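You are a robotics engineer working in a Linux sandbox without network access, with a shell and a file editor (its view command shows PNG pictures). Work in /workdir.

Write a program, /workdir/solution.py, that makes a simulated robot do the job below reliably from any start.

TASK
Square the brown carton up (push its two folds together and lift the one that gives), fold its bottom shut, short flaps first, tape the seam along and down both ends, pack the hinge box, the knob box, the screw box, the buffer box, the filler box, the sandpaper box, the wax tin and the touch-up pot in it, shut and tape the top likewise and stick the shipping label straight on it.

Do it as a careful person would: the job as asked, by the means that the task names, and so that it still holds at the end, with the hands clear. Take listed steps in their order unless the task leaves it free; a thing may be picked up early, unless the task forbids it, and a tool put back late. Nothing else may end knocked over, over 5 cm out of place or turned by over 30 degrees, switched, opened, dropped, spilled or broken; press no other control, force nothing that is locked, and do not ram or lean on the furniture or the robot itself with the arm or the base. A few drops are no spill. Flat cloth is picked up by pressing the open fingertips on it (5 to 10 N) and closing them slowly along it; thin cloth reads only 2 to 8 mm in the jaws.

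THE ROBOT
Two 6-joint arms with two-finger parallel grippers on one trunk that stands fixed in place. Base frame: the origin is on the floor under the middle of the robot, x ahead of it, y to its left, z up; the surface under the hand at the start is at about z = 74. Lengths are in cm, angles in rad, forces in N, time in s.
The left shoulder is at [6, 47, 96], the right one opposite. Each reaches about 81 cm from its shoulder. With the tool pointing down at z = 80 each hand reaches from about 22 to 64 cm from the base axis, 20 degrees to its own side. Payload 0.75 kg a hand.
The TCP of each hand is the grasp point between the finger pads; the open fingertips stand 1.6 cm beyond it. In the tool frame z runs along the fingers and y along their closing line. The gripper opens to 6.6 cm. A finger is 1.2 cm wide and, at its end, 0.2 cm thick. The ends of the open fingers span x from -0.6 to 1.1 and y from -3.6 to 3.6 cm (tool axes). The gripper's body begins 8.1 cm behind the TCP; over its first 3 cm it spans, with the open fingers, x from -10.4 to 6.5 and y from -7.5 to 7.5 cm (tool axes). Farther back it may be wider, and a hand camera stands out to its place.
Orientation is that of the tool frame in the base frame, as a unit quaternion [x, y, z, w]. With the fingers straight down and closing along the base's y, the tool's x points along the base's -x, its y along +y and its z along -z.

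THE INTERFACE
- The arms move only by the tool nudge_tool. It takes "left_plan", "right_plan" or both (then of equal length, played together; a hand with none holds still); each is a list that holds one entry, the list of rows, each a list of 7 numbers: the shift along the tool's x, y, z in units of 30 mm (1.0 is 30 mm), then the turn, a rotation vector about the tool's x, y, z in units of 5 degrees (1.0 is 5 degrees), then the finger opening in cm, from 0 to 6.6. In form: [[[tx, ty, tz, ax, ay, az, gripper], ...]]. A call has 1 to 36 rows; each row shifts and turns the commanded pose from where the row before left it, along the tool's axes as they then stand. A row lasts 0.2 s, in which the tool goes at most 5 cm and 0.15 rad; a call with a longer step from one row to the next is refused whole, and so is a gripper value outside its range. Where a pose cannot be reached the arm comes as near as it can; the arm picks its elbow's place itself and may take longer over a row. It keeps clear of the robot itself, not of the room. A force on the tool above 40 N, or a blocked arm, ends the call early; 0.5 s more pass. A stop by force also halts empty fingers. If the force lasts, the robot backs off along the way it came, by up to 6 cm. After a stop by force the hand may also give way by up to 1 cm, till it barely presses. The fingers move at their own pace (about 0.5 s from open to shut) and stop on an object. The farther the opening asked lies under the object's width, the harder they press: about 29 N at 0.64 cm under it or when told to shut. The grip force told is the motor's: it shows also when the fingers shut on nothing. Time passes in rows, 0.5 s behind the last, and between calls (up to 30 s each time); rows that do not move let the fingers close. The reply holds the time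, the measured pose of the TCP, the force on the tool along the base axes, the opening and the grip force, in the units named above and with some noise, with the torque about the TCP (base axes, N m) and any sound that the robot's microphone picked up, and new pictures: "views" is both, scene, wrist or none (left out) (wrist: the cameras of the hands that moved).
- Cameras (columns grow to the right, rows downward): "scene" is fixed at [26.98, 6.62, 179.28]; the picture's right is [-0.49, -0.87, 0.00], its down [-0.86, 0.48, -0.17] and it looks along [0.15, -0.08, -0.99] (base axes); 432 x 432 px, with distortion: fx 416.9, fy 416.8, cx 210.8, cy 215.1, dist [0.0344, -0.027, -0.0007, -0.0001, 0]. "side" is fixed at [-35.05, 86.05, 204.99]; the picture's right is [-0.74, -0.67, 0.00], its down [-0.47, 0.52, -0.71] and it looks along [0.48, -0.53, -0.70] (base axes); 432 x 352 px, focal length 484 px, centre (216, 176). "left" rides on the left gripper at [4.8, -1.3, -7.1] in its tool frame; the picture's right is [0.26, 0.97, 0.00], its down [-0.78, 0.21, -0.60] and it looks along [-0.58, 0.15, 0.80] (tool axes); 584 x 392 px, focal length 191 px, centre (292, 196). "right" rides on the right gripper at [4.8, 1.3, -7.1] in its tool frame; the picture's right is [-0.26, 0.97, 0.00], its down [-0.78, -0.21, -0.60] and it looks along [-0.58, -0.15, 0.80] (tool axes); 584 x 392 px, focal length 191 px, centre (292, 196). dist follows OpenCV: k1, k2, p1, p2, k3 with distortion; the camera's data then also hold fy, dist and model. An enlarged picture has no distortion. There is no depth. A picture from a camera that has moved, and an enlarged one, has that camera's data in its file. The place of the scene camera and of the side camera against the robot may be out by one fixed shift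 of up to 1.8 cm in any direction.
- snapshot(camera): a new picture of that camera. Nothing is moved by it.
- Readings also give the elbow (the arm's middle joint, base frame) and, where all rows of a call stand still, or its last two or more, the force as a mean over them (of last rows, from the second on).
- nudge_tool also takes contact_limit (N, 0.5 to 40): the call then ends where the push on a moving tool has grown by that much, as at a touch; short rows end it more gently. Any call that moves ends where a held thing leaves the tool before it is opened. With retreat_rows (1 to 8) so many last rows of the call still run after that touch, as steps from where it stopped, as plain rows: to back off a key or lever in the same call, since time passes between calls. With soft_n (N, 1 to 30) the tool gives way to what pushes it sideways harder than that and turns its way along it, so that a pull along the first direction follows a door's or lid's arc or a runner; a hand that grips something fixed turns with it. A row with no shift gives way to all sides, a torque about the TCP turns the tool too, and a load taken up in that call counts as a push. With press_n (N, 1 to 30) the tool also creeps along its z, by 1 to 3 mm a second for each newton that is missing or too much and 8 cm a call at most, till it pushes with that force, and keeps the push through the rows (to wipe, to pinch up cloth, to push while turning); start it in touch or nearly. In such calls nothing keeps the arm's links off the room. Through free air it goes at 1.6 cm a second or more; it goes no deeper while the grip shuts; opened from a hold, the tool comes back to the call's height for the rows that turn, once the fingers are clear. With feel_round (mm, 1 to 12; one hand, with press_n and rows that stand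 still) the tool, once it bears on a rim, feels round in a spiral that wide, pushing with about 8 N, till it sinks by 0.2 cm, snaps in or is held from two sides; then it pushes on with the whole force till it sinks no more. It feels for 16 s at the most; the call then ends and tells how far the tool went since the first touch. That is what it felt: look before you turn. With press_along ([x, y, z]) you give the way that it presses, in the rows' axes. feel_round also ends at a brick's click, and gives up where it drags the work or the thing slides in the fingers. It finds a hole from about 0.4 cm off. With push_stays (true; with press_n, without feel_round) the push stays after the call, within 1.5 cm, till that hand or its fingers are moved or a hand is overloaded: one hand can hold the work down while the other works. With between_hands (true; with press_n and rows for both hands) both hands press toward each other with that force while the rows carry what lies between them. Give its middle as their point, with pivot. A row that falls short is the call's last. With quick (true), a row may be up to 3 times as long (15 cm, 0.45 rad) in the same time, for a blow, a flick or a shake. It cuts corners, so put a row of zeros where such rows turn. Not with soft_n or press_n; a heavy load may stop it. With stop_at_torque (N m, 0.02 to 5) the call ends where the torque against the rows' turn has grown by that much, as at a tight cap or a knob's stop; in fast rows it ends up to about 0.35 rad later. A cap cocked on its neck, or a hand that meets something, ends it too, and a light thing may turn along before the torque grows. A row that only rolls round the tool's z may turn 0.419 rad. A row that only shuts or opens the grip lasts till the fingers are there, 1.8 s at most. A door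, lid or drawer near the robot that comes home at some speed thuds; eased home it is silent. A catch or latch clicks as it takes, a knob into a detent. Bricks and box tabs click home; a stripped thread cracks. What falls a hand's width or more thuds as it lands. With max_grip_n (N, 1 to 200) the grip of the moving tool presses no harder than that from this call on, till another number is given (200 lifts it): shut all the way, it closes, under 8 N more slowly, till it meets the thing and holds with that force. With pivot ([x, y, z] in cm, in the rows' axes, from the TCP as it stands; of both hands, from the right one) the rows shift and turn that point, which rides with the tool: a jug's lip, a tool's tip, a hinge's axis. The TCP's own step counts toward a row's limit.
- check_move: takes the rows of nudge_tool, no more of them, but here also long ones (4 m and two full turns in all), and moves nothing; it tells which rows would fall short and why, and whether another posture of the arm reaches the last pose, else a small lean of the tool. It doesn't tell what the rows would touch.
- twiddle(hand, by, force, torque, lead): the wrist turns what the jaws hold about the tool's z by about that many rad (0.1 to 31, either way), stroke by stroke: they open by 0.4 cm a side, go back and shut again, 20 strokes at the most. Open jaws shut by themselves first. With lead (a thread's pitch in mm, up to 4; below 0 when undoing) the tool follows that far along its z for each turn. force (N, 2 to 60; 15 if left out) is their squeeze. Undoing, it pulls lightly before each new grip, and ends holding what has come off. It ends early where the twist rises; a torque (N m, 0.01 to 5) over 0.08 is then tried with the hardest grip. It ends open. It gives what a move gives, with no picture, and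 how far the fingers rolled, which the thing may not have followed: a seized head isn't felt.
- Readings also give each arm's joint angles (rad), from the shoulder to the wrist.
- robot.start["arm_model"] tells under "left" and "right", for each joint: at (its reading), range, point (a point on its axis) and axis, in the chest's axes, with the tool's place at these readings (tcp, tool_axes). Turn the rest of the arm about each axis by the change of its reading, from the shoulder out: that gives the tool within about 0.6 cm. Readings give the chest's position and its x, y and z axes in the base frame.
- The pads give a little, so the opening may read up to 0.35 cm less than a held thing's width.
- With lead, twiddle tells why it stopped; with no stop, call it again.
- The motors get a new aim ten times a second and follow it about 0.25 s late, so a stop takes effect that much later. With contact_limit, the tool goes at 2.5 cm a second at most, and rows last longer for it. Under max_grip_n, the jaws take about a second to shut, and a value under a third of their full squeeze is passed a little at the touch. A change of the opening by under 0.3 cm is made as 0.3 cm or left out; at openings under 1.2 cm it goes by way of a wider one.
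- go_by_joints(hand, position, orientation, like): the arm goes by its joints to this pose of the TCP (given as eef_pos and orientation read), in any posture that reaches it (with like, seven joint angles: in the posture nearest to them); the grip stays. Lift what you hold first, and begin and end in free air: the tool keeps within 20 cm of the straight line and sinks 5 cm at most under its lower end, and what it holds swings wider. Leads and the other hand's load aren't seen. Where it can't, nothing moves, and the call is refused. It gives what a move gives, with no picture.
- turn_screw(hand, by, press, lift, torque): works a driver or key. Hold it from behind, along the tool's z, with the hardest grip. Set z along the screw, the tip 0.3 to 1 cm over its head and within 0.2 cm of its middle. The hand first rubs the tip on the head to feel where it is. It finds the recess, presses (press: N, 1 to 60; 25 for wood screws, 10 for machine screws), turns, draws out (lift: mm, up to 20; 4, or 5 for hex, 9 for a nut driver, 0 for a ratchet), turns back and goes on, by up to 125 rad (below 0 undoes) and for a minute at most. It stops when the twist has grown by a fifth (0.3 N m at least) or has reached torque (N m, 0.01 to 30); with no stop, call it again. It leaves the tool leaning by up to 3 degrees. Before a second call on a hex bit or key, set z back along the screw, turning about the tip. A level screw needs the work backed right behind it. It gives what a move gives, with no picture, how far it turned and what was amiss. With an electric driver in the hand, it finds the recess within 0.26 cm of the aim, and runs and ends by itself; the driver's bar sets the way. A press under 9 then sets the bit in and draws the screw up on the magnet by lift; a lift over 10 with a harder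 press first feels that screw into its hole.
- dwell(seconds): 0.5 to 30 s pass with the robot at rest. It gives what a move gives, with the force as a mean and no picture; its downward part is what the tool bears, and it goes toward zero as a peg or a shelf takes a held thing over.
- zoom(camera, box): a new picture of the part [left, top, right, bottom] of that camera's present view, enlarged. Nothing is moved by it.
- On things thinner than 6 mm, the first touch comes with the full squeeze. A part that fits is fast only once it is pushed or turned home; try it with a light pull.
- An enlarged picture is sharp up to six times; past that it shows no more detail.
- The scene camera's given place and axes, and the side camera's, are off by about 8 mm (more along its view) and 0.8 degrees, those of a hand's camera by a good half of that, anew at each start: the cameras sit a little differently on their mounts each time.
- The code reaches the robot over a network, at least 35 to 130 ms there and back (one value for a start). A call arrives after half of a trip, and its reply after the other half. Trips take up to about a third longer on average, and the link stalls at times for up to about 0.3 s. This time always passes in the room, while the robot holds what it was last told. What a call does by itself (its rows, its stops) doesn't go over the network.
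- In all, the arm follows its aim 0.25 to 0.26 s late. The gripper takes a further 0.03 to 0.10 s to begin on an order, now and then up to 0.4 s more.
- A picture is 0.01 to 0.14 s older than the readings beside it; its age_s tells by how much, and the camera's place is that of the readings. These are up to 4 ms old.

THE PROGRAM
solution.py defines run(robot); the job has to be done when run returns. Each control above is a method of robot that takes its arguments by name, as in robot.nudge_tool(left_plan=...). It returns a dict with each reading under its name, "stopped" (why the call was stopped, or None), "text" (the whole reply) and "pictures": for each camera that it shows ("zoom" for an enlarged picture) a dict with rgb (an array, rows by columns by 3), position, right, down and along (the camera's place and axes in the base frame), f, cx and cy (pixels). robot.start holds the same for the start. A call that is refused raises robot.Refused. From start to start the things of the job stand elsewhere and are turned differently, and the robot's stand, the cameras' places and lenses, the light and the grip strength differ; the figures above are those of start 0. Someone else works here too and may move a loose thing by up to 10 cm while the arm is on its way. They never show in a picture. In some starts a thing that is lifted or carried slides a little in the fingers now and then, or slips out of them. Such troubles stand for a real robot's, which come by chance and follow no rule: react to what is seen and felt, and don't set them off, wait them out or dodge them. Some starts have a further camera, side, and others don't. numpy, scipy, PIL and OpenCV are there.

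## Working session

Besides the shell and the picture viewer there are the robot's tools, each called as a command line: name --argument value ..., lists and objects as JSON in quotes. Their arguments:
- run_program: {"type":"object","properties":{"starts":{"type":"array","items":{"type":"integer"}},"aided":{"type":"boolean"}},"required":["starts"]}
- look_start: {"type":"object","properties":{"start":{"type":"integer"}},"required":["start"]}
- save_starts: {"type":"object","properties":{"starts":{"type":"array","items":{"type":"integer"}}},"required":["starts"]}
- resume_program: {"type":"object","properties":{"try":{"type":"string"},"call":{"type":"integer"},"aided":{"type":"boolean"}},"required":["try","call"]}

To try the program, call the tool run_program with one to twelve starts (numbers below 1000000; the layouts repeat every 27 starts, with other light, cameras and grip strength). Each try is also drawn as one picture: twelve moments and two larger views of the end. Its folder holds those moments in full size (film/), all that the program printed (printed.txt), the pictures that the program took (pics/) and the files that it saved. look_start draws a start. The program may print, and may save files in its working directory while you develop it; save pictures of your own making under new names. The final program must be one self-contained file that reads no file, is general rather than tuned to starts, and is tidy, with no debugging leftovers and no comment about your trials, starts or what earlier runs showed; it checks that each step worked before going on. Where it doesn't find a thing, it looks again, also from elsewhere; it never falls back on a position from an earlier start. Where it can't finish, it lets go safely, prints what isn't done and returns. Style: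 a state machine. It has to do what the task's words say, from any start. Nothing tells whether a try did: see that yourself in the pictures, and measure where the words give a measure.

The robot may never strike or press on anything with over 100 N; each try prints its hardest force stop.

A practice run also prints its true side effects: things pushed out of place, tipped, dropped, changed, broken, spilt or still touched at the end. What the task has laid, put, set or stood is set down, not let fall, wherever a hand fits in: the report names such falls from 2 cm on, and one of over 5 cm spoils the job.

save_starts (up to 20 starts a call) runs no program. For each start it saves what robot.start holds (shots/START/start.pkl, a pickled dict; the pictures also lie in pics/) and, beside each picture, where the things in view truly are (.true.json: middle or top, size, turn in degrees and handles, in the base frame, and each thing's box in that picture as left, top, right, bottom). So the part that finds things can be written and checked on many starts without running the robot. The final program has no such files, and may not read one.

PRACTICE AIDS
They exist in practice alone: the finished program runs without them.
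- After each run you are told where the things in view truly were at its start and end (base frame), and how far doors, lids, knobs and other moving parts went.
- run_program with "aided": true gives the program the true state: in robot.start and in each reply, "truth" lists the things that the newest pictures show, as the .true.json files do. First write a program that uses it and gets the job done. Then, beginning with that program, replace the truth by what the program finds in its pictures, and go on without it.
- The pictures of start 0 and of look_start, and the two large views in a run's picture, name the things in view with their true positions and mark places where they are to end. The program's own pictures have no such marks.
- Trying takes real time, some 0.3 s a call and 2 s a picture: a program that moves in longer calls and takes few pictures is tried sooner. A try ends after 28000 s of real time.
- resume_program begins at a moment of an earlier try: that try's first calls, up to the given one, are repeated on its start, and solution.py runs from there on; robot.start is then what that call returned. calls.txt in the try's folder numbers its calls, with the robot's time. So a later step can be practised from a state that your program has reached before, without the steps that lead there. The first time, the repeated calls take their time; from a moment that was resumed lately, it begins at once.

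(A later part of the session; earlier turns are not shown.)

```bash
cd /workdir; cat src/d_plan.py
```

```text
# ---------------------------------------------------------------- rating ways

BENCH_TOP = Block("bench", Pose((70, 0, TABLE - 4)), (48, 100, 4))
STAND = Block("robot's stand", Pose((0, 0, 70)), (15.5, 70, 13.5))
SLEEVE = 3.2 * np.vstack([np.eye(3), -np.eye(3)])
PLENTY = 4.0


def clearance(points, obstacles):
    """The least distance of the points from the obstacles, PLENTY at most."""
    low, high, least = points.min(axis=0) - PLENTY, points.max(axis=0) + PLENTY, PLENTY
    for obstacle in obstacles:
        if (obstacle.low < high).all() and (obstacle.high > low).all():
            near = points[((points > obstacle.low - least) & (points < obstacle.high + least)).all(axis=1)]
            least = max(-1, min(least, obstacle.distance(near).min(initial=PLENTY)))
    return least


def arm_points(hand, q, opening, load=None):
    elbow, wrist, tool = chain(hand, q)
    forearm = (np.linspace(elbow, wrist, 9)[:, None] + SLEEVE).reshape(-1, 3)
    return np.vstack([tool @ hull(opening), forearm, *([] if load is None else [tool @ load])])


def arm_blocks(arm):
    elbow, wrist, tool = chain(arm.hand, arm.q)
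    parts = [fingers(arm.grip), *BODY.values(), *([] if arm.load is None else [arm.load])]
    forearm = Block("other arm", Pose((elbow + wrist) / 2, axes(wrist - elbow, EZ + 0.1 * EX)), (3.5, 3.5, FOREARM / 2))
    return [forearm] + [Block.around("other arm", tool, part) for part in parts]


def ease(q):
    """Degrees left before the arm is at a limit, stretched, folded or straight in its wrist."""
    return min(slack(q), abs(q[4]) - 12, 165 - q[2], q[2] - 36)


def soft(share):
    """A merit that is full at 1 and falls steeply under 0.3."""
    return min(share, 1) - 4 * max(0.3 - share, 0)


def rate(hand, poses, opening=0, obstacles=(), posture=0, enough=1.5):
    """The merit of a row of tool poses, 2 at best and under 0 if the arm or the room hardly allow them."""
    path = [postures(hand, poses[0])[0][posture]]
    for pose in poses[1:]:
        path.append(inverse(hand, pose, path[-1]))
    least = min(map(ease, path))
    if least < -3:
        return 5 * least / 8 - 6
    room = min(clearance(arm_points(hand, q, opening), obstacles) for q in path) if obstacles else PLENTY
    merits = soft(least / 8), soft(room / enough)
    return sum(merits) if min(merits) > 0 else min(merits) + min(max(merits), 0)


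def best_of(options, merit):
    """The highest merit among the options, and that option."""
    return max(((merit(*option), option) for option in options), key=lambda pair: pair[0])


def joint_line(*stops):
    path = []
    for a, b in zip(stops, stops[1:]):
        path += list(np.linspace(a, b, int(np.max(np.abs(b - a) / vec(4, 4, 5, 7, 7, 8))) + 2)[1:])
    return path


def raised(hand, q, height):
    """The posture with the wrist at least so high and the tool turned the same."""
    _, wrist, tool = chain(hand, q)
    out = wrist - shoulder(hand)
    up = max(out[2], height - shoulder(hand)[2])
    inward = min(1, np.sqrt(max(56 ** 2 - up ** 2, 0)) / np.hypot(*out[:2]))
    return np.clip(inverse(hand, tool + (np.r_[out[:2] * inward, up] - out), q), JOINT_LOW + 5, JOINT_HIGH - 5)


def route(arm, goal, obstacles):
    """A path of joint angles to the goal that keeps clear of the obstacles."""
    hand, start = arm.hand, arm.aim + arm.offsets

    def room(q):
        return clearance(arm_points(hand, q, arm.grip, arm.load), obstacles)

    def shortfall(path):
        ends = [forward(hand, q).p for q in (start, goal)]
        for q in path:
            away = [np.linalg.norm(forward(hand, q).p - end) for end in ends]
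            yield min(2.2, *(have - 0.3 + cm / 6 for have, cm in zip(end_room, away))) - room(q)

    def detours():
        yield []
        for height in (104, 110, 116, 123, 130):
            up, down = raised(hand, start, height), raised(hand, goal, height)
            yield from ([up], [down], [up, down])
        dice = np.random.default_rng(0)
        for _ in range(120):
            height = dice.uniform(105, 132)
            middle = start + (goal - start) * dice.uniform(0, 1, 6) + dice.normal(0, 1, 6) * vec(14, 10, 12, 12, 14, 0)
            yield [raised(hand, q, height) for q in (start, np.clip(middle, JOINT_LOW + 8, JOINT_HIGH - 15), goal)]

    end_room, least, best = (room(start), room(goal)), np.inf, None
    for stops in detours():
        path, worst = joint_line(start, *stops, goal), 0
        for lack in shortfall(path):
            worst = max(worst, lack)
            if worst >= least:
                break
        else:
            least, best = worst, path
            if worst == 0:
                break
    if least > 2:
        raise Trouble(f"the {hand} arm has no free way")
    return best


# ---------------------------------------------------------------- looking

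def stance(x, y, z, head, pitch, roll=0):
    return tip_at((x, y, z), rz(head) @ ry(-pitch) @ DOWN @ rz(roll))


SURVEY = [(stance(31, 15, 103, -30, -5), stance(31, -15, 103, 30, -5)),
          (stance(34, 32, 106, 5, 0), stance(36, -42, 102, -10, 0)),
          (stance(47, 28, 106, -70, 35, -45), stance(48, -36, 104, 80, 35, 50)),
          (stance(55, 17, 99, -10, 18), stance(58, -26, 99, 10, 18)),
          (stance(44, 13, 95, 25, 8), stance(44, -14, 95, -25, 8)),
          (stance(30, 14, 92, -15, 50), stance(30, -14, 92, 15, 50)),
          (stance(24, 20, 112, 25, 30, 40), stance(24, -20, 112, -25, 30, -40)),
          (stance(38, 11, 110, -75, 30), stance(38, -11, 110, 75, 30))]
PARKED = {hand: stance(28, -33 * side, 110, 50 * side, 0) for hand, side in SIDE.items()}
LENS, CLEAR_VIEW = vec(4.8, 0, -7.1), 9


def vantage(arm, target, eyes, obstacles):
    """The merit and pose of the best way to have the target in clear view from one of these places."""
    def pose(eye, roll):
        R = axes(target - eye, shoulder(arm.hand) - eye - 20 * EZ) @ rz(roll) @ ry(CLEAR_VIEW)
        return Pose(eye - R @ LENS, R)

    def merit(eye, roll):
        change = np.abs(postures(arm.hand, pose(eye, roll))[0][0] - arm.q).max()
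        return rate(arm.hand, [pose(eye, roll)], OPEN, obstacles, enough=PLENTY) - change / 400

    value, option = best_of(product(eyes, range(-90, 91, 30)), merit)
    return value, pose(*option)


def eyes_above(hand, target, distance):
    home = heading(shoulder(hand) - target)
    return [target + rz(home + aside) @ ry(lean) @ EZ * distance for lean in (10, 30, 50) for aside in (-40, 0, 40)]


# ---------------------------------------------------------------- squaring and standing up

STOP_UNTIL, OVERBEND = 72, 146


class Squaring:
    """The left fingers stop fold A while the right ones take fold C between them and lead it up and over.
    On the way the carton is drawn `pull` toward the robot and pushed `shift` to the right."""

    def __init__(self, blank, start, pull, shift, x=0.0):
        self.blank, self.start, self.pull, self.shift, self.x = blank, start, pull, shift, x
        self.stop_style, self.fork_style = (28, 0), (4.0, 0)

    def frame(self, angle):
        return self.blank @ Pose((-self.pull * ramp(angle, 4, 12), -self.shift * ramp(angle, 14, 56), 0))

    def carton(self, angle):
        frame = self.frame(angle)
        return Carton(LYING, *(frame @ vec(0, -2 * WIDE * cosd(angle), 0))[:2], heading(frame.R[:, 0]), 90 - angle)

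    def stop(self, angle, out=0.0):
        tilt, pitch = self.stop_style
        return self.frame(angle) @ tip_at((self.x, FOLD_A + 0.1 + out, -0.3), ry(-pitch) @ rx(-max(tilt, angle - 43)) @ DOWN)

    def fork(self, angle, out=0.0):
        gap, pitch = self.fork_style
        tilt = np.interp(angle, (0, 40, 90, 150), (np.degrees(np.arcsin(1.75 / gap)), 36, 30, 10))
        inner = gap / cosd(tilt) if angle + tilt < 90 else gap * (cosd(tilt) + sind(tilt) * cosd(angle) / sind(angle))
        up = np.interp(angle, (0, 10, 60, 150), (1.8, 1.2, -0.3, -0.3))
        tip = vec(self.x, HINGE_B - 16.7 * cosd(angle) + inner - out, 17.3 * sind(angle) + up)
        R = ry(-pitch) @ rx(tilt) @ DOWN
        return self.frame(angle) @ tip_at(tip - R[:, 1] * gap / 2, R)

    def stop_way(self):
        beside = self.stop(self.start, 0.8)
        return [beside + 7 * EZ, beside, *(self.stop(a) for a in (12, 30, 45, 56, STOP_UNTIL) if a > self.start)]

    def fork_way(self):
        beside = self.fork(0, 1.2) if self.start == 0 else self.fork(self.start).ahead(-1)
        above = beside + 7 * EZ if self.start == 0 else beside.ahead(-6)
        return [above, beside, *(self.fork(a) for a in (12, 30, 56, 90, 120, OVERBEND) if a > self.start)]

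    def sweep(self):
        return np.vstack([self.carton(a).points() for a in (12, 20, 28, 40, 60, 90, 120, OVERBEND + 4) if a > self.start])

    def choose_styles(self, obstacles):
        def left(*style):
            self.stop_style = style
            return rate(LEFT, self.stop_way(), 0, obstacles, enough=1.2) + style[0] / 200 - style[1] / 100

        def right(*style):
            self.fork_style = style
            return rate(RIGHT, self.fork_way(), style[0], obstacles) - style[0] / 40 - style[1] / 100

        a, self.stop_style = best_of(product((4, 14, 24), (0, 15)), left)
        b, self.fork_style = best_of(product((4.0, 6.0), (0, 12, 24)), right)
        return min(a, b) + (a + b) / 4


def plan_squaring(blank, start, obstacles):
    def place(pull, shift):
        plan = Squaring(blank, start, pull, shift)
        x, y, _ = plan.frame(90).p
        return 1.5 * soft(clearance(plan.sweep(), obstacles) / 1.5) - abs(x - 40) / 25 - abs(y + 8) / 25 - abs(pull) / 12 - shift / 60

    options = product((0, 3, 6), range(0, 19, 3)) if start == 0 else [(0, 0)]
    places = sorted(((place(*option), option) for option in options), reverse=True)[:4]
    plans = [(merit, Squaring(blank, start, *option, x)) for merit, option in places for x in (0, -3.3, 3.3)]
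    return max(((merit + plan.choose_styles(obstacles) - abs(plan.x) / 20, plan) for merit, plan in plans), key=lambda pair: pair[0])


def end_tool(hand, tilt):
    """The tool closing across the seam, tilted from straight down to point away from this hand's end."""
    return axes((0, SIDE[hand] * sind(tilt), -cosd(tilt)), (0, -SIDE[hand], 0))


class Standing:
    """The left hand pinches the upper long flap of the lying carton and stands the carton on its other flaps."""

    MIDDLE = Pose((0, 0, -HIGH))

    def __init__(self, carton, goal, swing, lift, early):
        self.carton, self.goal, self.lift, self.early = carton, goal, lift, early
        self.pinch = Pose((WIDE, 1, 7.4), end_tool(LEFT, swing))
        bend = flap_pose(Pose(), 0, 1, -12) @ flap_pose(Pose(), 0, 1, 0).inv()
        self.pinch, self.held = Pose(self.pinch.p, bend.R @ self.pinch.R), bend @ self.pinch

    def approach(self):
        grasp = self.carton.top @ self.pinch
        return [grasp + self.carton.foot.R @ vec(-4.5, 2.5, 0.4), grasp]

    def tops(self):
        first, last = self.carton.top @ self.MIDDLE + self.lift * EZ, self.goal.top @ self.MIDDLE + 5 * EZ
        return [Pose(first.toward(last, min(1, part * self.early)).p, first.toward(last, part).R) @ self.MIDDLE.inv()
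                for part in np.linspace(0, 1, 11)]

    def carry(self):
        return [top @ self.held for top in self.tops()]

    def merit(self, obstacles):
        body = self.carton.top.inv() @ self.carton.points()
        room = min(clearance(top @ body, obstacles) for top in self.tops())
        return min(rate(LEFT, [*self.approach(), *self.carry(), self.goal.top @ self.pinch], 4, obstacles), 2 * soft(room / 2.5))


def plan_standing(carton, work, obstacles):
    def plan(swing, lift, early, yaw):
        return Standing(carton, Carton(BOTTOM_UP, *work.p[:2], yaw), swing, lift, early)

    merit, option = best_of(product((35, 25, 45, 55), (10, 13), (1, 2.5), (45, 35)),
                            lambda *o: plan(*o).merit(obstacles) - abs(o[0] - 35) / 100 - o[1] / 100 - o[2] / 50 + o[3] / 100)
    return merit, plan(*option)


# ---------------------------------------------------------------- flaps and tape

SHORT_ARC = [(6 * sind(a) - 0.3 * cosd(a), 6 * cosd(a) + 0.2 * sind(a)) for a in range(0, 61, 10)] + \
            [(5.3, 2), (5.3, 1), (5.2, 0), (4.8, -1), (4.3, -2.5), (3.6, -4)]


def short_pusher(carton, hand, inward, up, gap=6.4, squared=0.0):
    """The inner fingertip so far in from this hand's short flap's hinge; the outer finger straddles the wall."""
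    side = SIDE[hand]
    hinge = Pose((WIDE, -side * LONG, 0), rz(-carton.shear * (1 - squared))) @ Pose((-WIDE, 0, 0), rz(90 - 90 * side))
    return carton.top @ hinge @ tip_at((2.5, inward - gap / 2, up), ry(-15) @ DOWN)


def long_pusher(top, hand, angle, out=0.0, radius=6.3, shift=(0, 0, 0)):
    """The open fingertips on this hand's long flap."""
    side = -SIDE[hand]
    flap = flap_pose(top, 0, side, angle)
    tilt, twist = (45, np.interp(angle, (0, 80), (-28, 0))) if hand == LEFT else (33, 0)
    R = turn(flap.R[:, 0], twist) @ top.R @ rz(90 + 90 * side) @ ry(-tilt) @ DOWN
    return tip_at(flap @ vec(0.5 + out, 0, radius) + top.R @ shift, R)


def seam_holder(top, up):
    """The open left hand, a finger on each long flap."""
    return top @ tip_at((0, 7, up), end_tool(LEFT, 35))


GUN_GRIP = Pose((-4.1, -1.7, GUN_HIGH - 0.55), DOWN @ rz(180))
GUN_HANGING = Pose((-4.6, -1.7, -0.7), axes((0.78, 0, -0.625), (0.6, 0, 0.8)))
TAPE_CELLS, ROLLER_OFF = 13, vec(-0.3, -0.6, 0.7)


def gun_at(top, y, z, lean):
    """The gun with its roller on the seam at y and z, its handle leaning toward +y."""
    R = rx(-lean) @ np.c_[-EZ, -EY, -EX]
    return top @ Pose(vec(0, y, z) + ROLLER_OFF - R @ ROLLER, R)


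def plan_gun_grip(gun, obstacles):
    def grip(twist, pitch):
        return Pose(GUN_GRIP.p, ry(-pitch) @ rz(twist) @ GUN_GRIP.R)

    merit, option = best_of(product((0, -6, 6, -12, 12), (0, -8, 8)), lambda twist, pitch: rate(
        RIGHT, [gun @ grip(twist, pitch) + up for up in (vec(0, 0, 0), 5 * EZ, gun.R @ vec(-4, 0, 14))], 5, obstacles)
        - abs(twist) / 20 - abs(pitch) / 30)
    return merit, grip(*option)


def plan_tape_start(top, hanging, obstacles):
    """How far the gun may lean out at the first end wall."""
    def merit(lean):
        guns = [gun_at(top, -15.3, z, lean) for z in (-4, 0)]
        room = min(clearance(gun @ GUN, obstacles) for gun in guns)
        return min(rate(RIGHT, [gun @ hanging for gun in guns], 2, obstacles), 2 * soft(room / 1.5)) - lean / 100

    return best_of(product((-40, -35, -30, -25)), merit)[1][0]


# ---------------------------------------------------------------- turning over

def squeezers(bottom, out, aslant=0.0, steep=0.0):
    """Both hands on the end walls; `bottom` lies in the taped bottom, z toward the top."""
    poses = {}
    for hand, swing, pitch in ((LEFT, 41 * aslant, 25 * steep - 12 * aslant), (RIGHT, 19 * aslant, 22 * steep)):
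        side, lean = SIDE[hand], rx(-SIDE[hand] * pitch) @ rz(swing)
        up = EZ * 2.5 * (1 if pitch >= 0 else -1)
        tip = vec(0, -side * (LONG + out + 0.5 * abs(sind(swing))), 6.4) + up - lean @ up
        poses[hand] = bottom @ tip_at(tip, lean @ axes((0, side, 0), EX))
    return poses


def needed_room(work, packing):
    """Points that the carton and the hands pass just over the bench once the carton stands."""
    outline = np.mgrid[-1:1:13j, -1:1:17j, 0:1:1j].reshape(3, -1).T * vec(WIDE, LONG, 0) + 1.5 * EZ
    points = [work.toward(packing, part) @ outline for part in np.linspace(0, 1, 8)]
    points += [pose @ hull(5) for out in (0, 3) for pose in squeezers(packing, out, 0, 1).values()]
    points = np.vstack(points)
    return points[points[:, 2] < TABLE + 6]


# ---------------------------------------------------------------- goods

SLOTS = {"hinge box": (3.5, 0), "knob box": (-3.5, 0), "screw box": (3.5, 7.7), "buffer box": (3.5, -7.7),
         "filler box": (-3.5, -7.2), "sandpaper box": (-3.5, 7.2), "wax tin": (-3.2, 0), "touch-up pot": (3.2, 0)}
FLOOR, HOVER = 0.6, 6.0


def item_grip(item, pitch, yaw=0.0):
    """The tool in the item's frame, closing across its width."""
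    R = rz(yaw) @ ry(-pitch) @ DOWN
    return Pose((0, 0, max(0.6, item.height - 2.3) + TIP * cosd(pitch) + 0.3 * abs(sind(pitch))), R) + R[:, 0] * -0.25


def wide_for(item, spare=2.2):
    return round(min(OPEN, item.width + spare), 1)


def pick_options(item, obstacles):
    """For each hand and pitch, the best way to take the item: its merit, the hand, the pitch and the yaw."""
    period = 15 if item.round else 90 if item.length < item.width + 0.5 else 180
    yaws = [(yaw, off) for yaw in range(0, 360, period) for off in ((0,) if item.round else (0, -12, 12, -24, 24))]
    for hand, pitch in product(SIDE, range(-42, 49, 6)):
        def merit(yaw, off):
            grasp = item.pose @ item_grip(item, pitch, yaw + off)
            return rate(hand, [grasp, grasp + HOVER * EZ], wide_for(item), obstacles, enough=1.2) - abs(off) / 25

        value, (yaw, off) = best_of(yaws, merit)
        if value > -1:
            yield value - abs(pitch) / 80, hand, pitch, yaw + off


def in_slot(foot, item, slot, facing, lean, nod):
    """The held item's frame at its slot; it leans so that the hand stays between the flaps."""
    x, y, z = slot
    R = ry(-np.sign(x) * lean) @ rz(-90 * facing) @ ry(-nod)
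    return foot @ Pose((x, y, z + item.width / 2 * sind(lean) + item.length / 2 * abs(sind(nod))), R)


def way_into(foot, hand, slot, release):
    """Tool poses from over the carton's flaps down to the release."""
    over = Pose(foot @ vec(0, slot[1] * 0.3, 24), release.R)
    for _ in range(10):
        if ease(postures(hand, over)[0][0]) < 4:
            over = Pose(over.p, turn(np.cross(EZ, shoulder(hand) - over.p), 4) @ over.R)
    return [over, release + (9.5 - slot[2]) * EZ, release]


def plan_packing(item, carton, slot, obstacles):
    """The merit, the pick (hand, pitch, yaw) and the way of holding at the slot (facing, lean, nod)."""
    def place(hand, pitch, facing, lean, nod):
        release = in_slot(carton.foot, item, slot, facing, lean, nod) @ item_grip(item, pitch)
        return rate(hand, [release, release + 5 * EZ, release + 10 * EZ], wide_for(item, 1.2), obstacles, enough=0.9) \
            - abs(nod) / 25 - lean / 100

    found = (-np.inf, None, None)
    for merit, hand, pitch, yaw in sorted(pick_options(item, obstacles), reverse=True):
        if 2 * merit + 1.8 < found[0]:
            break
        value, style = best_of(product((1, -1), (11, 15, 19, 23), (0, -8, 8, -14, 14)), lambda *o: place(hand, pitch, *o))
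        found = max(found, (merit + value + min(merit, value), (hand, pitch, yaw), style), key=lambda one: one[0])
    return found


def plan_setting_aside(item, busy, clutter, obstacles):
    """The merit, the pick and the held item's frame at a free place, away from the `busy` points."""
    places = np.mgrid[24:70:1.5, -62:60:1.5, TABLE + 1:TABLE + 2].reshape(3, -1).T
    free = np.min([cKDTree(busy[:, :2]).query(places[:, :2])[0] + 0.5, clutter.margin(places) + 1,
                   *(obstacle.distance(places) for obstacle in obstacles)], axis=0) - np.hypot(item.length, item.width) / 2

    found = (-np.inf, None, None)
    for merit, hand, pitch, yaw in sorted(pick_options(item, obstacles), reverse=True)[:8]:
        stretch = np.linalg.norm((places - shoulder(hand))[:, :2], axis=1)
        liking = 1.5 * np.minimum(free / 2.5, 1) - np.maximum(stretch - 52, 0) / 14 - np.maximum(26 - stretch, 0) / 10
        liking[free < 0.3] = -np.inf
        for _ in range(5):
            k = liking.argmax()
            if liking[k] == -np.inf:
                break
            spot, outward = places[k, :2], heading(places[k] - shoulder(hand))

            def place(aside):
                release = on_table(*spot, outward + aside) @ item_grip(item, pitch)
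                return rate(hand, [release, release + HOVER * EZ], wide_for(item), obstacles) - abs(wrap(aside, 180)) / 150

            value, (aside,) = best_of(product(range(-180, 180, 30)), place)
            found = max(found, (merit + value + min(merit, value) + liking[k], (hand, pitch, yaw), on_table(*spot, outward + aside)),
                        key=lambda one: one[0])
            liking[np.linalg.norm(places - places[k], axis=1) < 5] = -np.inf
    return found


# ---------------------------------------------------------------- the label

LABEL_WAY = [(15, 6, 1.2), (15, 4.3, 1.2), (17, 3, 0.55), (21, 1.5, 0.1), (25, 0.5, 0)]


def label_tool(sheet, swing, pitch, up=0.0, ahead=0.0):
    """The tool that pinches the free end of a label lying at `sheet`."""
    return sheet @ tip_at((1.5 - LABEL_LONG + ahead, 0, up), rz(swing) @ ry(pitch) @ axes(EX, EY))


def label_place(top):
    return top @ Pose((3.8, 0, 0.3), rz(-90))


def plan_label(label, top, obstacles, carton):
    """The merit, and the swing and pitch at which the right hand takes the label."""
    sheet = label + FEEDER_HIGH * EZ

    def merit(swing, pitch):
        pinch = label_tool(sheet, swing, pitch)
        back = sheet.R @ rz(swing) @ -EX
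        laying = [label_tool(label_place(top), swing, *step) for step in LABEL_WAY[::4]]
        return min(rate(RIGHT, [pinch + 3.5 * back, pinch, pinch + 4 * back + 11 * EZ], 2.5, obstacles + carton, 1, 1.0),
                   rate(RIGHT, laying, 0, obstacles, 1)) - abs(swing) / 80 - abs(pitch - 15) / 50

    return best_of(product(range(-30, 51, 10), (15, 21, 27)), merit)
```

```bash
cd /workdir; sed -n 1,330p src/e_job.py
```

```text
# ---------------------------------------------------------------- hands and eyes

FOUND = 0.35


class Worker:
    """Knows what stands where, looks again when needed, and moves the arms clear of it all."""

    def __init__(self, robot):
        self.robot, self.motion = robot, Motion(robot)
        self.arms = self.motion.arms
        self.blank, self.gun, self.label, self.items = Blank(), Gun(), Label(), make_items()
        self.on_bench = [self.blank, self.gun, self.label, *self.items.values()]
        self.packed = {}
        self.carton = self.clutter = None

    def obstacles(self, *without):
        things = [thing for thing in (*self.on_bench, self.carton) if thing is not None and thing not in without]
        blocks = [STAND, self.clutter] + [block for thing in things for block in thing.blocks()]
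        if self.carton not in without:
            blocks += [Block.around(name, self.carton.foot @ pose, self.items[name].shapes[0]) for name, pose in self.packed.items()]
        return blocks

    def go(self, **options):
        stopped = self.motion.move(**options)
        if stopped:
            raise Trouble(stopped)

    def push(self, speed=1.0, **options):
        self.go(speed=speed, free=False, **options)

    def jaws(self, **openings):
        if self.motion.jaws(rows=4, **openings):
            self.motion.jaws(rows=3, **openings)

    def travel(self, hand, pose, grip=None, posture=0):
        """Goes to the pose by a free way."""
        arm, other = self.arms[hand], self.arms[LEFT if hand == RIGHT else RIGHT]
        arm.grip = arm.grip if grip is None else grip
        path = route(arm, postures(hand, pose)[0][posture], self.obstacles() + arm_blocks(other) + [BENCH_TOP])
        stopped = self.motion.trace({hand: path}, free=arm.load is None)
        if stopped:
            raise Trouble(stopped)

    def park(self, *hands):
        for hand in hands:
            if self.arms[hand].goal.gap(PARKED[hand])[0] > 1:
                self.travel(hand, PARKED[hand], OPEN)

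    def see(self, *hands):
        """New views of these hands' cameras; follows up loose things that have left their places."""
        views = [View(self.arms[hand], self.robot.snapshot(camera=hand)["pictures"][hand]) for hand in hands]
        for thing in self.on_bench:
            patch = thing.pose @ (thing.mark + corners((-1, -1, 0), (1, 1, 0)))
            if any((view.colour_at(patch) == BENCH).mean() > 0.7 for view in views):
                self.search(thing, views, thing.pose.p)
        return views

    def look_at(self, hand, target, eyes):
        other = self.arms[LEFT if hand == RIGHT else RIGHT]
        merit, pose = vantage(self.arms[hand], target, eyes, self.obstacles() + arm_blocks(other) + [BENCH_TOP])
        if merit < 0:
            return []
        self.travel(hand, pose, OPEN)
        return self.see(hand)

    def search(self, thing, views, near=None):
        others = [other for other in self.on_bench if other.pose and other not in (thing, self.blank) and thing is not self.blank]
        pose, match = find_thing(views, thing, others, near)
        if match > FOUND:
            thing.pose = pose
        return match > FOUND

    def follow(self, thing, views):
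        """Measures the thing anew in these views; tells whether they show it near its place."""
        pose, match = refit(views, thing)
        if match > FOUND + 0.1 and pose.gap(thing.pose)[0] < 2.5:
            thing.pose = pose
            return True
        return self.search(thing, views, thing.pose.p)

    def locate(self, thing, views=()):
        """Finds the thing: in these views, else from above its last place, else all over the bench."""
        views = list(views)
        if views and self.follow(thing, views):
            return
        free = [hand for hand in SIDE if self.arms[hand].load is None]
        target = thing.pose @ thing.mark
        for hand in sorted(free, key=lambda hand: np.linalg.norm(shoulder(hand) - target)):
            views += self.look_at(hand, target, eyes_above(hand, target, 32))
            self.park(hand)
            if self.follow(thing, views):
                return
        for hand, x, y in product(free, (35, 55), (35, 10, -15)):
            target = vec(x, -y * SIDE[hand], TABLE)
            views += self.look_at(hand, target, eyes_above(hand, target, 34))
            if y == -15:
                self.park(hand)
        if not self.search(thing, views):
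            raise Trouble(f"the {thing.name} is nowhere to be seen")

    def view_carton(self, hands, leans):
        target = self.carton.points().mean(axis=0)
        views = []
        for hand, lean in product(hands, leans):
            home = heading(shoulder(hand) - target)
            views += self.look_at(hand, target, [target + rz(home + aside) @ ry(lean) @ EZ * distance
                                                 for aside in (-25, 0, 25) for distance in (34, 38)])
        return views

    def measure_carton(self, *guesses, hands=tuple(SIDE), loose=(12, 12, 12, 12)):
        """Looks at the carton, which should be about like one of the guesses."""
        self.carton = guesses[0]
        views = self.view_carton(hands, (28, 52))
        found, match = fit_carton(views, guesses, loose)
        if match < 0.6:
            views += self.view_carton(hands, (40, 65))
            around = [Carton(guess.stance, *(guess.values + vec(dx, dy, turn_, 0, 0, 0, 0, 0))) for guess in guesses[:1]
                      for dx, dy in ((0, 0), (7, 0), (0, 7), (-7, 0), (0, -7)) for turn_ in (-25, 25)]
            found, match = fit_carton(views, [*guesses, *around], loose)
        if match < 0.5:
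            raise Trouble("the carton does not look as it should")
        self.carton = found
        return views

    def holds(self, hand, least, most):
        return least < self.arms[hand].opening < most


# ---------------------------------------------------------------- the job

class Job(Worker):
    """The state machine: each state is a method that does one step, checks it and names the next state."""

    def __init__(self, robot):
        super().__init__(robot)
        self.work = self.packing = self.gun_home = self.hanging = self.taken = None
        self.opened = 0
        self.pinching = False
        self.undone = ["squaring the carton", "shutting the bottom", "taping the bottom", "turning the carton over",
                       "packing", "shutting the top", "taping the top", "labelling"]

    def tick(self, step):
        step = step.format("top" if self.carton.stance == UPRIGHT else "bottom")
        if step in self.undone:
            self.undone.remove(step)

    def survey(self):
        """Calibrates the arms by their cameras and finds everything on the bench."""
        views = []
        for rise, aside in ((0, 0), (4, 10), (8, -10)):
            for poses in SURVEY:
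                goals = {hand: postures(hand, Pose(pose.p + rise * EZ, rz(aside * SIDE[hand]) @ pose.R))[0][0]
                         for hand, pose in zip(SIDE, poses)}
                self.motion.swing(**goals, views="wrist")
                views += [View(arm, self.motion.reply["pictures"][hand]) for hand, arm in self.arms.items()]
            calibration = Calibration(views)
            if calibration.agreeing > 300 and all([self.search(thing, views) for thing in self.on_bench]):
                break
        else:
            raise Trouble("not found: " + ", ".join(thing.name for thing in self.on_bench if thing.pose is None))
        calibration.lower(np.median([seeming_rise(views, item) for item in self.items.values()]))
        for thing in self.on_bench:
            self.follow(thing, views)
        self.clutter = Clutter(views, self.on_bench)
        self.choose_workplace()
        return "clear"

    def choose_workplace(self):
        """The carton is taped and packed where both arms reach best, as far as the bench's edge allows."""
        edge = 35 - self.clutter.margin(np.array([(35, -6, TABLE)]))[0]
        ahead = np.clip(edge - 23.5, 0, 3)
        self.work, self.packing = on_table(35.3 + ahead, -8, 55), on_table(33 + ahead, -5, 8)
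        self.gun_home = self.gun.pose

    def clear(self):
        """Sets aside the goods that lie where the carton will stand or where it is to be squared."""
        self.make_room()
        for _ in range(3):
            merit, plan = plan_squaring(self.blank.pose, 0, self.obstacles(self.blank))
            swept = np.vstack([plan.sweep(), *(pose @ hull(0) for pose in plan.stop_way())])
            room, name = min((clearance(swept, item.blocks()), item.name) for item in self.items.values())
            if room > 0.5:
                break
            self.set_aside([self.items[name]], swept[swept[:, 2] < TABLE + 6])
        return "square"

    def make_room(self):
        busy = needed_room(self.work, self.packing)
        for _ in range(10):
            blocking = [item for item in self.items.values() if item in self.on_bench and clearance(busy, item.blocks()) < 0.9]
            if not blocking:
                return
            self.set_aside(blocking)

    def set_aside(self, items, *busy):
        """Moves the one of these items that is best to take to a free place."""
        busy = np.vstack([needed_room(self.work, self.packing), *busy])
        if self.blank in self.on_bench:
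            busy = np.vstack([busy, self.blank.pose @ np.mgrid[-16:17:2, FOLD_C - 8:FOLD_A + 5:2, 0:1].reshape(3, -1).T])
        plans = [(plan_setting_aside(item, busy, self.clutter, self.obstacles(item)), item) for item in items]
        (_, pick, place), item = max(plans, key=lambda plan: plan[0][0])
        if pick is None:
            raise Trouble(f"there is no way to set the {item.name} aside")
        if self.pick(item, *pick):
            self.put_down(item, pick[0], place @ item_grip(item, pick[1]), place)

    def pick(self, item, hand, pitch, yaw):
        """Takes the item up; tells False if it is not where the plan had it."""
        arm, grip, planned = self.arms[hand], item_grip(item, pitch, yaw), item.pose
        self.park(LEFT if hand == RIGHT else RIGHT)
        self.travel(hand, item.pose @ grip + HOVER * EZ, wide_for(item))
        self.motion.settle(hand)
        self.locate(item, self.see(hand))
        if item.round:
            item.pose = Pose(item.pose.p, planned.R)
        cm, degrees = item.pose.gap(planned)
        if cm > 1.5 or degrees > 10 or arm.goal.gap(planned @ grip + HOVER * EZ)[0] > 1:
            return False
        grasp = item.pose @ grip
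        self.go(**{hand: [grasp + 4.5 * EZ, grasp]}, speed=1.3)
        self.motion.settle(hand, tries=1)
        self.jaws(**{hand: 0})
        if not self.holds(hand, item.width - 0.9, max(item.width, item.length if item.length < 6 else 0) + 0.6):
            raise Trouble(f"the fingers missed the {item.name}")
        self.on_bench.remove(item)
        self.taken = item, hand, grasp
        arm.load = item_grip(item, pitch).inv() @ item.shapes[0]
        self.push(**{hand: grasp + HOVER * EZ}, speed=1.5)
        return True

    def let_go(self, item, hand, spare):
        if not self.holds(hand, item.width - 1.2, OPEN):
            raise Trouble(f"the {item.name} slipped out")
        self.arms[hand].load = self.taken = None
        self.jaws(**{hand: wide_for(item, spare)})

    def put_down(self, item, hand, release, place):
        self.travel(hand, release + HOVER * EZ)
        self.motion.settle(hand)
        self.push(**{hand: release + 0.1 * EZ}, speed=1.2)
        self.let_go(item, hand, 2.2)
        item.pose = place
        self.on_bench.append(item)
        self.push(**{hand: release + HOVER * EZ}, speed=2)
        self.locate(item, self.see(hand))

    def square(self):
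        """Pushes the two folds together, lifts the right one and bends the carton well past square."""
        opened, blank = self.opened, self.blank.pose
        plan = plan_squaring(blank, opened, self.obstacles(self.blank, self.carton))[1]
        for hand, way, grip in ((RIGHT, plan.fork_way(), plan.fork_style[0]), (LEFT, plan.stop_way(), 0)):
            self.travel(hand, way[0], grip)
        if not opened:
            self.locate(self.blank, self.view_blank(plan))
            if max(self.blank.pose.gap(blank)[0] - 1.5, self.blank.pose.gap(blank)[1] - 4) > 0:
                return "clear"
        self.motion.settle(LEFT, RIGHT)
        self.push(left=plan.stop_way()[1], right=plan.fork_way()[1], speed=1.5)
        if self.blank in self.on_bench:
            self.on_bench.remove(self.blank)
        self.carton = plan.carton(85)
        angles = np.linspace(opened, max(opened, STOP_UNTIL), 19)
        self.push(left=list(map(plan.stop, angles)), right=list(map(plan.fork, angles)), speed=1.2)
        self.push(left=self.arms[LEFT].goal + plan.blank.R @ vec(0, 2, 7), speed=2)
        self.park(LEFT)
        self.push(right=list(map(plan.fork, np.linspace(angles[-1], OVERBEND, 15))), speed=1.5)
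        self.robot.dwell(seconds=6)
        self.push(right=[*map(plan.fork, np.linspace(OVERBEND, 88, 12)), plan.fork(88).ahead(-6)], speed=1.5)
        return "assess"

    def view_blank(self, plan):
        return self.see(LEFT, RIGHT)

    def assess(self):
        """Finds out how the carton lies or stands before its bottom is shut."""
        last = self.carton or Squaring(self.blank.pose, 0, 0, 0).carton(45)
        self.carton = last
        views = self.view_carton(SIDE, (28, 52))
        x, y, yaw = last.values[:3]
        turns = (0,) if last.stance == LYING else range(-45, 136, 45)
        fits = [fit_carton(views, [Carton(LYING, x, y, yaw + by, shear) for by in turns for shear in (10, 45)], (0, 0, 0, 0))]
        if last.stance == BOTTOM_UP:
            fits.append(fit_carton(views, [last, last.folded(80, 80, 0, 0)]))
        self.carton, match = max(fits, key=lambda one: one[1])
        self.pinching = False
        if match < 0.5:
            raise Trouble("the carton does not look as it should")
        if self.carton.stance == BOTTOM_UP:
            return "fold_short"
        angle = 90 - self.carton.shear
        if angle > 68:
            self.tick("squaring the carton")
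            return "stand"
        self.blank.pose = self.carton.foot @ Pose((0, 2 * WIDE * cosd(angle), 0))
        self.opened = angle if angle > 14 else 0
        raise Trouble("the carton fell flat again")

    def stand(self):
        """Stands the carton bottom up; the left hand keeps hold of its flap."""
        self.make_room()
        self.park(RIGHT)
        plan = plan_standing(self.carton, self.work, self.obstacles(self.carton))[1]
        near, grasp = plan.approach()
        self.travel(LEFT, near, 4)
        self.motion.settle(LEFT)
        self.go(left=grasp, speed=1.5)
        self.jaws(left=0)
        self.carton = plan.goal
        carry = plan.carry()
        self.push(left=carry[0], speed=1.5)
        self.push(left=carry[1:], speed=2, spin=5)
        self.push(left=[plan.goal.top @ plan.held, plan.goal.top @ plan.pinch])
        self.pinching = True
        self.measure_carton(Carton(BOTTOM_UP, *plan.goal.values[:3], plan.carton.shear), hands=[RIGHT])
        return "fold_short"

    def clamp_short_flaps(self, *hands):
        """Folds these hands' short flaps in and shuts the fingers over flap and wall."""
        carton = self.carton
        for hand in hands:
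            self.travel(hand, short_pusher(carton, hand, -3, 15), 6.4)
        self.go(**{hand: short_pusher(carton, hand, -2.5, 6) for hand in hands})
        self.push(**{hand: [short_pusher(carton, hand, *step, squared=ramp(k, 0, 6) * (hand == RIGHT))
                            for k, step in enumerate(SHORT_ARC)] for hand in hands})
        for hand in hands:
            self.arms[hand].grip = 4.5
        self.push(**{hand: short_pusher(carton, hand, 2.6, -4.3, 4.5, hand == RIGHT) for hand in hands})
```

```bash
cd /workdir; sed -n 330,640p src/e_job.py
```

```text
        self.push(**{hand: short_pusher(carton, hand, 2.6, -4.3, 4.5, hand == RIGHT) for hand in hands})
        self.jaws(**dict.fromkeys(hands, 0))

    def fold_short(self):
        """Folds both short flaps far in and, holding by them, moves the carton to where it is taped."""
        if self.pinching:
            self.clamp_short_flaps(RIGHT)
            self.jaws(left=3)
            self.pinching = False
            self.push(left=self.arms[LEFT].goal.ahead(-6), speed=2)
            self.measure_carton(Carton(BOTTOM_UP, *self.carton.values[:3], 2, 170, 0, 0, 0), hands=[LEFT], loose=(0, 12, 12, 12))
            self.clamp_short_flaps(LEFT)
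        else:
            self.clamp_short_flaps(LEFT, RIGHT)
        stance, first = self.carton.stance, self.carton.top
        self.carton = goal = Carton(stance, *self.work.p[:2], heading(self.work.R[:, 0]), 0, 85, 85, 0, 0)
        lift = 0.8 * EZ * (stance == BOTTOM_UP)
        tops = [first.toward(goal.top, part) + lift * (part < 1) for part in np.linspace(0.1, 1, 10)]
        self.push(**{hand: [top @ first.inv() @ arm.goal for top in tops] for hand, arm in self.arms.items()}, spin=3)
        self.robot.dwell(seconds=15 if stance == UPRIGHT else 4)
        self.jaws(left=5, right=5)
        self.push(**{hand: [arm.goal + 4 * EZ, arm.goal + goal.top.R @ vec(0, -3 * SIDE[hand], 15)]
                     for hand, arm in self.arms.items()}, speed=2)
        self.measure_carton(goal, goal.folded(20, 85, 0, 0), goal.folded(85, 20, 0, 0))
        if min(self.carton.flaps[:2]) < 45:
            raise Trouble("a short flap sprang back")
        return "fold_long"

    def fold_long(self):
        """Creases both long flaps over the short ones."""
        top = self.carton.top
        first = dict(zip((RIGHT, LEFT), np.clip(self.carton.flaps[2:], -15, 40)))
        for hand in SIDE:
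            self.travel(hand, long_pusher(top, hand, first[hand], 3, shift=(0, -9 * SIDE[hand], 5)), 6.4)
        self.go(**{hand: long_pusher(top, hand, first[hand], 1.5) for hand in SIDE})
        self.push(**{hand: [long_pusher(top, hand, angle) for angle in np.linspace(first[hand], 95, 8)] for hand in SIDE}, speed=1.2)
        self.robot.dwell(seconds=10)
        self.push(**{hand: [*(long_pusher(top, hand, angle) for angle in (75, 60, 45)),
                            long_pusher(top, hand, 40, 1, shift=(0, -7 * SIDE[hand], 5))] for hand in SIDE}, speed=2)
        self.measure_carton(self.carton.folded(88, 88, 50, 50), loose=(0, 0, 12, 12))
        if min(self.carton.flaps[2:]) < 33:
            raise Trouble("a long flap sprang back")
        self.tick("shutting the {}")
        return "fetch_gun"

    def fetch_gun(self):
        """Takes the tape gun by its handle; it swings in the fingers till it hangs against them."""
        arm, planned = self.arms[RIGHT], self.gun.pose
        grip = plan_gun_grip(planned, self.obstacles(self.gun))[1]
        self.travel(RIGHT, planned @ grip + 13 * EZ, 5)
        self.locate(self.gun, self.see(RIGHT))
        if max(self.gun.pose.gap(planned)[0] - 2, self.gun.pose.gap(planned)[1] - 8) > 0:
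            return "fetch_gun"
        grasp = self.gun.pose @ grip
        self.travel(RIGHT, grasp + 6 * EZ, 5)
        self.motion.settle(RIGHT)
        self.go(right=grasp, speed=1.2)
        self.jaws(right=0)
        if not self.holds(RIGHT, 1.6, 3):
            raise Trouble("the fingers missed the tape gun")
        self.on_bench.remove(self.gun)
        self.taken = self.gun, RIGHT, self.gun_home @ grip
        arm.load = GUN_HANGING.inv() @ GUN
        self.push(right=[grasp + self.gun.pose.R @ vec(-4, 0, up) for up in (12, 18)], speed=1.2)
        self.travel(RIGHT, gun_at(self.carton.top, -18, 3, -25) @ GUN_HANGING)
        self.motion.settle(RIGHT)
        self.hanging = self.measure_gun()
        return "tape"

    def measure_gun(self):
        tool = self.arms[RIGHT].pose
        target = tool @ GUN_HANGING.inv() @ ROLL
        views = self.see(RIGHT) + self.look_at(LEFT, target, [target + self.carton.top.R @ vec(x, 30, z) for x in (0, 10) for z in (8, 16)])
        hanging, match = fit_hanging_gun(views, self.gun, tool, GUN_HANGING)
        if match < FOUND or hanging.gap(GUN_HANGING)[1] > 20:
            raise Trouble("the tape gun does not hang right")
        return hanging

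    def tape(self):
        """Rolls the tape up one end wall, along the seam and down the other; each length is heard to leave the roll."""
        top, left, heard = self.carton.top, self.arms[LEFT], self.motion.heard
        heard.clear()

        def roll(*way, speed=0.8):
            self.push(right=[gun_at(top, *step) @ self.hanging for step in way], speed=speed, spin=5)

        def stick(count, y, z, lean, normal, depth):
            for more, along in ((0, 0), (0.4, 0), (0.8, 0), (0.8, 0.9), (0.8, -0.9), (1.3, 0), (1.8, 0)):
                roll((*(vec(y, z) - vec(*normal) * (depth + more) + vec(normal[1], -normal[0]) * along), lean))
                if heard["rip"] >= count:
                    return depth + more
            raise Trouble("the tape does not stick")

        self.travel(LEFT, seam_holder(top, 10), OPEN)
        self.push(left=seam_holder(top, -1.8))
        lean = plan_tape_start(top, self.hanging, self.obstacles(self.carton))
        roll((-17, 0, lean), (-15.3, -4, lean), speed=2)
        depth = stick(1, -13.6, -4, lean, (-1, 0), 0.9)
        roll((-14, -3, lean), (-14, -0.7, lean))
        stick(2, -13.6, -0.7, lean, (-1, 0), depth)
        roll((-14.5, 0, lean), (-14.5, 3.3, -28), (-10.8, 3.3, -15), speed=1.4)
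        depth = 1.2
        for k in range(TAPE_CELLS - 4):
            if k == 5:
                self.go(left=[left.goal + 5 * EZ, left.goal + top.R @ vec(3, 2, 7), long_pusher(top, LEFT, 90, 3, 3)])
                self.push(left=long_pusher(top, LEFT, 90, -2.8, 3))
            depth = stick(3 + k, -10.8 + 2.7 * k, 1.5, -15 + 0.47 * k * k, (0, 1), depth)
        roll((11.5, 2.5, 25), (15, 2.5, 50), (14.7, -0.7, 58), speed=1.4)
        depth = stick(TAPE_CELLS - 1, 13.6, -0.7, 58, (1, 0), 1.3)
        roll((13.8, -1, 58), (13.8, -3.6, 58))
        depth = stick(TAPE_CELLS, 13.6, -3.6, 58, (1, 0), depth)
        for lean in (45, 38, 30, 22):
            roll((13.6 - depth, -3.8, lean))
            if heard["snap"]:
                break
        else:
            raise Trouble("the tape does not tear off")
        roll((16, -4, lean), (16, 4, 20), speed=1.5)
        self.carton = self.carton.folded(90, 90, 90, 90)
        self.tick("taping the {}")
        self.push(left=[left.goal + 5 * EZ, left.goal + vec(-3, 16, 14)], right=[gun_at(top, 8, 6, 10) @ self.hanging], speed=3)
        return "return_gun"

    def return_gun(self):
        """Lays the gun back; it turns level again as it comes down."""
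        self.park(LEFT)
        grasp = self.taken[2]
        self.travel(RIGHT, grasp + 17 * EZ)
        self.push(right=[grasp + 11.5 * EZ, grasp])
        self.arms[RIGHT].load = self.taken = None
        self.jaws(right=5)
        self.gun.pose = self.gun_home
        self.on_bench.append(self.gun)
        self.push(right=grasp + 13 * EZ, speed=2.5)
        self.locate(self.gun, self.see(RIGHT))
        return "check_seam"

    def check_seam(self):
        self.measure_carton(self.carton.folded(90, 90, 88, 88), self.carton.folded(90, 90, 50, 50), loose=(0, 0, 12, 12))
        if min(self.carton.flaps[2:]) < 62:
            raise Trouble("the seam is open")
        self.carton = self.carton.folded(90, 90, 90, 90)
        return "turn_over" if self.carton.stance == BOTTOM_UP else "take_label"

    def turn_over(self):
        """Squeezes the carton between both hands, turns it upright and sets it down for packing."""
        self.make_room()
        left, right = self.arms.values()
        bottom, goal, middle, out = self.carton.top @ Pose(R=ry(180)), self.packing, Pose((0, 0, 6.5)), -0.9

        def carry(*steps, **options):
            nonlocal out
            way = [squeezers(pose, out, *style) for pose, *style in steps]
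            self.push(**{hand: [poses[hand] for poses in way] for hand in SIDE}, **options)
            out += np.clip((self.squeeze() - 22) / 25, -0.4, 0.4)

        for hand, pose in squeezers(bottom, 4, 1).items():
            self.travel(hand, pose + 8 * EZ, 5)
        self.go(**squeezers(bottom, 1.8, 1))
        self.motion.settle(LEFT, RIGHT)
        for _ in range(2):
            carry((bottom, 1), speed=0.8)
        lifted = bottom @ middle + 1.8 * EZ
        swung = Pose((*goal.p[:2], lifted.p[2]), goal.R @ ry(180))
        high = Pose((*goal.p[:2], TABLE + 20), swung.R)
        carry((lifted @ middle.inv(), 1))
        for parts in np.linspace(0.1, 1, 10).reshape(2, -1):
            carry(*[(lifted.toward(swung, part) @ middle.inv(), 1 - part) for part in parts], speed=1.5, spin=5)
        carry((high @ middle.inv(),), speed=1.5)
        self.carton = Carton(UPRIGHT, *goal.p[:2], heading(goal.R[:, 0]))
        for angles in np.arange(10, 181, 10).reshape(2, -1):
            carry(*[(high @ Pose(R=ry(angle)) @ middle.inv(),) for angle in angles], speed=3)
        carry((goal + 6.5 * EZ,), speed=1.5)
        for parts in np.linspace(1 / 6, 1, 6).reshape(2, -1):
            carry(*[(goal + (6.5 - 4.5 * part) * EZ, 0, part) for part in parts], speed=1.5, spin=4)
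        sag = (left.pose.p - left.goal.p + right.pose.p - right.goal.p) / 2
        carry((goal + (0.3 * EZ - sag), 0, 1), speed=0.8)
        self.push(**squeezers(goal, 3, 0, 1), speed=0.8)
        self.go(**squeezers(goal + 12 * EZ, 7, 0, 1))
        self.measure_carton(self.carton)
        self.tick("turning the carton over")
        return "pack"

    def squeeze(self):
        left, right = self.arms.values()
        return (left.force - right.force) @ unit(left.tip - right.tip) / 2

    def slot(self, item):
        """Where the item goes in the carton: on the floor, or on what is there already."""
        x, y = SLOTS[item.name]
        for name, pose in self.packed.items():
            if np.hypot(*(vec(*SLOTS[name]) - (x, y))) < 2:
                return (*np.clip(pose.p[:2], (-4, -1), (4, 1)), FLOOR + self.items[name].height)
        return x, y, FLOOR

    def pack(self):
        """Packs the next item: the first of the list that can be taken well."""
        plans = []
        for item in (item for item in self.items.values() if item.name not in self.packed):
            plans.append((plan_packing(item, self.carton, self.slot(item), self.obstacles(item)), item))
            if plans[-1][0][0] > 1.2:
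                break
        if not plans:
            self.tick("packing")
            self.measure_carton(self.carton)
            return "fold_short"
        (merit, pick, style), item = max(plans, key=lambda plan: plan[0][0])
        if merit < 0:
            self.set_aside([item for _, item in plans])
        elif self.pick(item, *pick):
            self.stow(item, pick[0], pick[1], style)
        return "pack"

    def stow(self, item, hand, pitch, style):
        slot, foot = self.slot(item), self.carton.foot
        over, inside, release = way_into(foot, hand, slot, in_slot(foot, item, slot, *style) @ item_grip(item, pitch))
        self.travel(hand, over)
        self.push(**{hand: inside}, speed=2)
        self.motion.settle(hand)
        self.push(**{hand: release + 0.3 * EZ}, speed=1.2)
        self.let_go(item, hand, 1.2)
        item.pose = foot @ Pose(slot, rz(90))
        self.packed[item.name] = foot.inv() @ item.pose
        self.push(**{hand: [inside, over]}, speed=2)
        self.check_stowed(item, hand)

    def check_stowed(self, item, hand):
        pose, match = refit(self.see(hand), item)
        if match > FOUND:
            self.packed[item.name] = self.carton.foot.inv() @ pose

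    def take_label(self):
        """Pinches the label's free end and lifts it off the feeder."""
        self.park(LEFT)
        target = self.label.pose @ self.label.mark
        self.locate(self.label, self.look_at(RIGHT, target, eyes_above(RIGHT, target, 20)))
        feeder = self.label.blocks()[:1]
        self.swing, pitch = plan_label(self.label.pose, self.carton.top, self.obstacles(self.label, self.carton) + feeder,
                                       self.carton.blocks())[1]
        sheet = self.label.pose + FEEDER_HIGH * EZ
        pinch, back = label_tool(sheet, self.swing, pitch), sheet.R @ rz(self.swing) @ -EX
        self.travel(RIGHT, pinch + 3.5 * back + 6 * EZ, 2.5, 1)
        self.go(right=pinch + 3.5 * back, speed=2)
        self.motion.settle(RIGHT)
        self.go(right=pinch, speed=1)
        self.jaws(right=0)
        self.push(right=pinch + 1.5 * EZ, speed=0.6)
        self.push(right=[pinch + back + 5 * EZ, pinch + 4 * back + 12 * EZ], speed=1.2)
        self.label.look = look_of([])
        return "lay_label"

    def lay_label(self):
        """Lowers the label's drooping far end onto the top, lays the rest after it and draws the fingers off."""
        sheet = label_place(self.carton.top)

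        def tool(*step):
            return label_tool(sheet, self.swing, *step)

        self.push(right=tool(15, 12, 1.2), speed=2)
        self.motion.settle(RIGHT)
        self.see(RIGHT)
        self.push(right=[tool(*step) for step in LABEL_WAY[:2]], speed=1.2)
        self.push(right=[tool(*step) for step in LABEL_WAY[2:]], speed=0.6, spin=3)
        self.arms[RIGHT].grip = 1.4
        self.motion.move(right=[tool(25, 1.1)] * 3, free=False)
        self.push(right=tool(25, 1.1, -2), speed=0.5)
        self.push(right=[tool(25, 2.5, -6), tool(25, 10, -8)], speed=1.5)
        return "press_label"

    def press_label(self):
        """Presses the label down from end to end and looks that it lies straight."""
        top = self.carton.top
        sheet = self.find_laid_label()
        self.park(LEFT)
        dabs = [sheet @ tip_at((x, 0, 0), axes(-EZ, sheet.R.T @ top.R @ -EX)) for x in (4, 0, -4)]
        self.travel(RIGHT, dabs[0] + 5 * EZ, 2.6)
        for dab in dabs:
            self.go(right=dab + 1.5 * EZ, speed=2)
            self.push(right=[dab + -1.1 * EZ] * 3, speed=0.8)
            self.push(right=dab + 1.5 * EZ)
        self.go(right=dabs[-1] + 8 * EZ)
        if abs(wrap(heading((top.inv() @ self.find_laid_label()).R[:, 1]), 90)) > 10:
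            raise Trouble("the label lies askew")
        self.tick("labelling")
        return "finish"

    def find_laid_label(self):
        top = self.carton.top
        self.label.pose, feeder = label_place(top) + -FEEDER_HIGH * EZ, self.label.pose
        target = top @ vec(3, 0, 0)
        laid, self.label.pose = self.label.pose, feeder
        views = self.look_at(LEFT, target, eyes_above(LEFT, target, 26))
        seen = Label()
        seen.pose = laid
        pose, match = refit(views, seen)
        if match < FOUND:
            raise Trouble("the label is not on the carton")
        return pose + FEEDER_HIGH * EZ

    def finish(self):
        self.park(RIGHT, LEFT)
        return "done"
```

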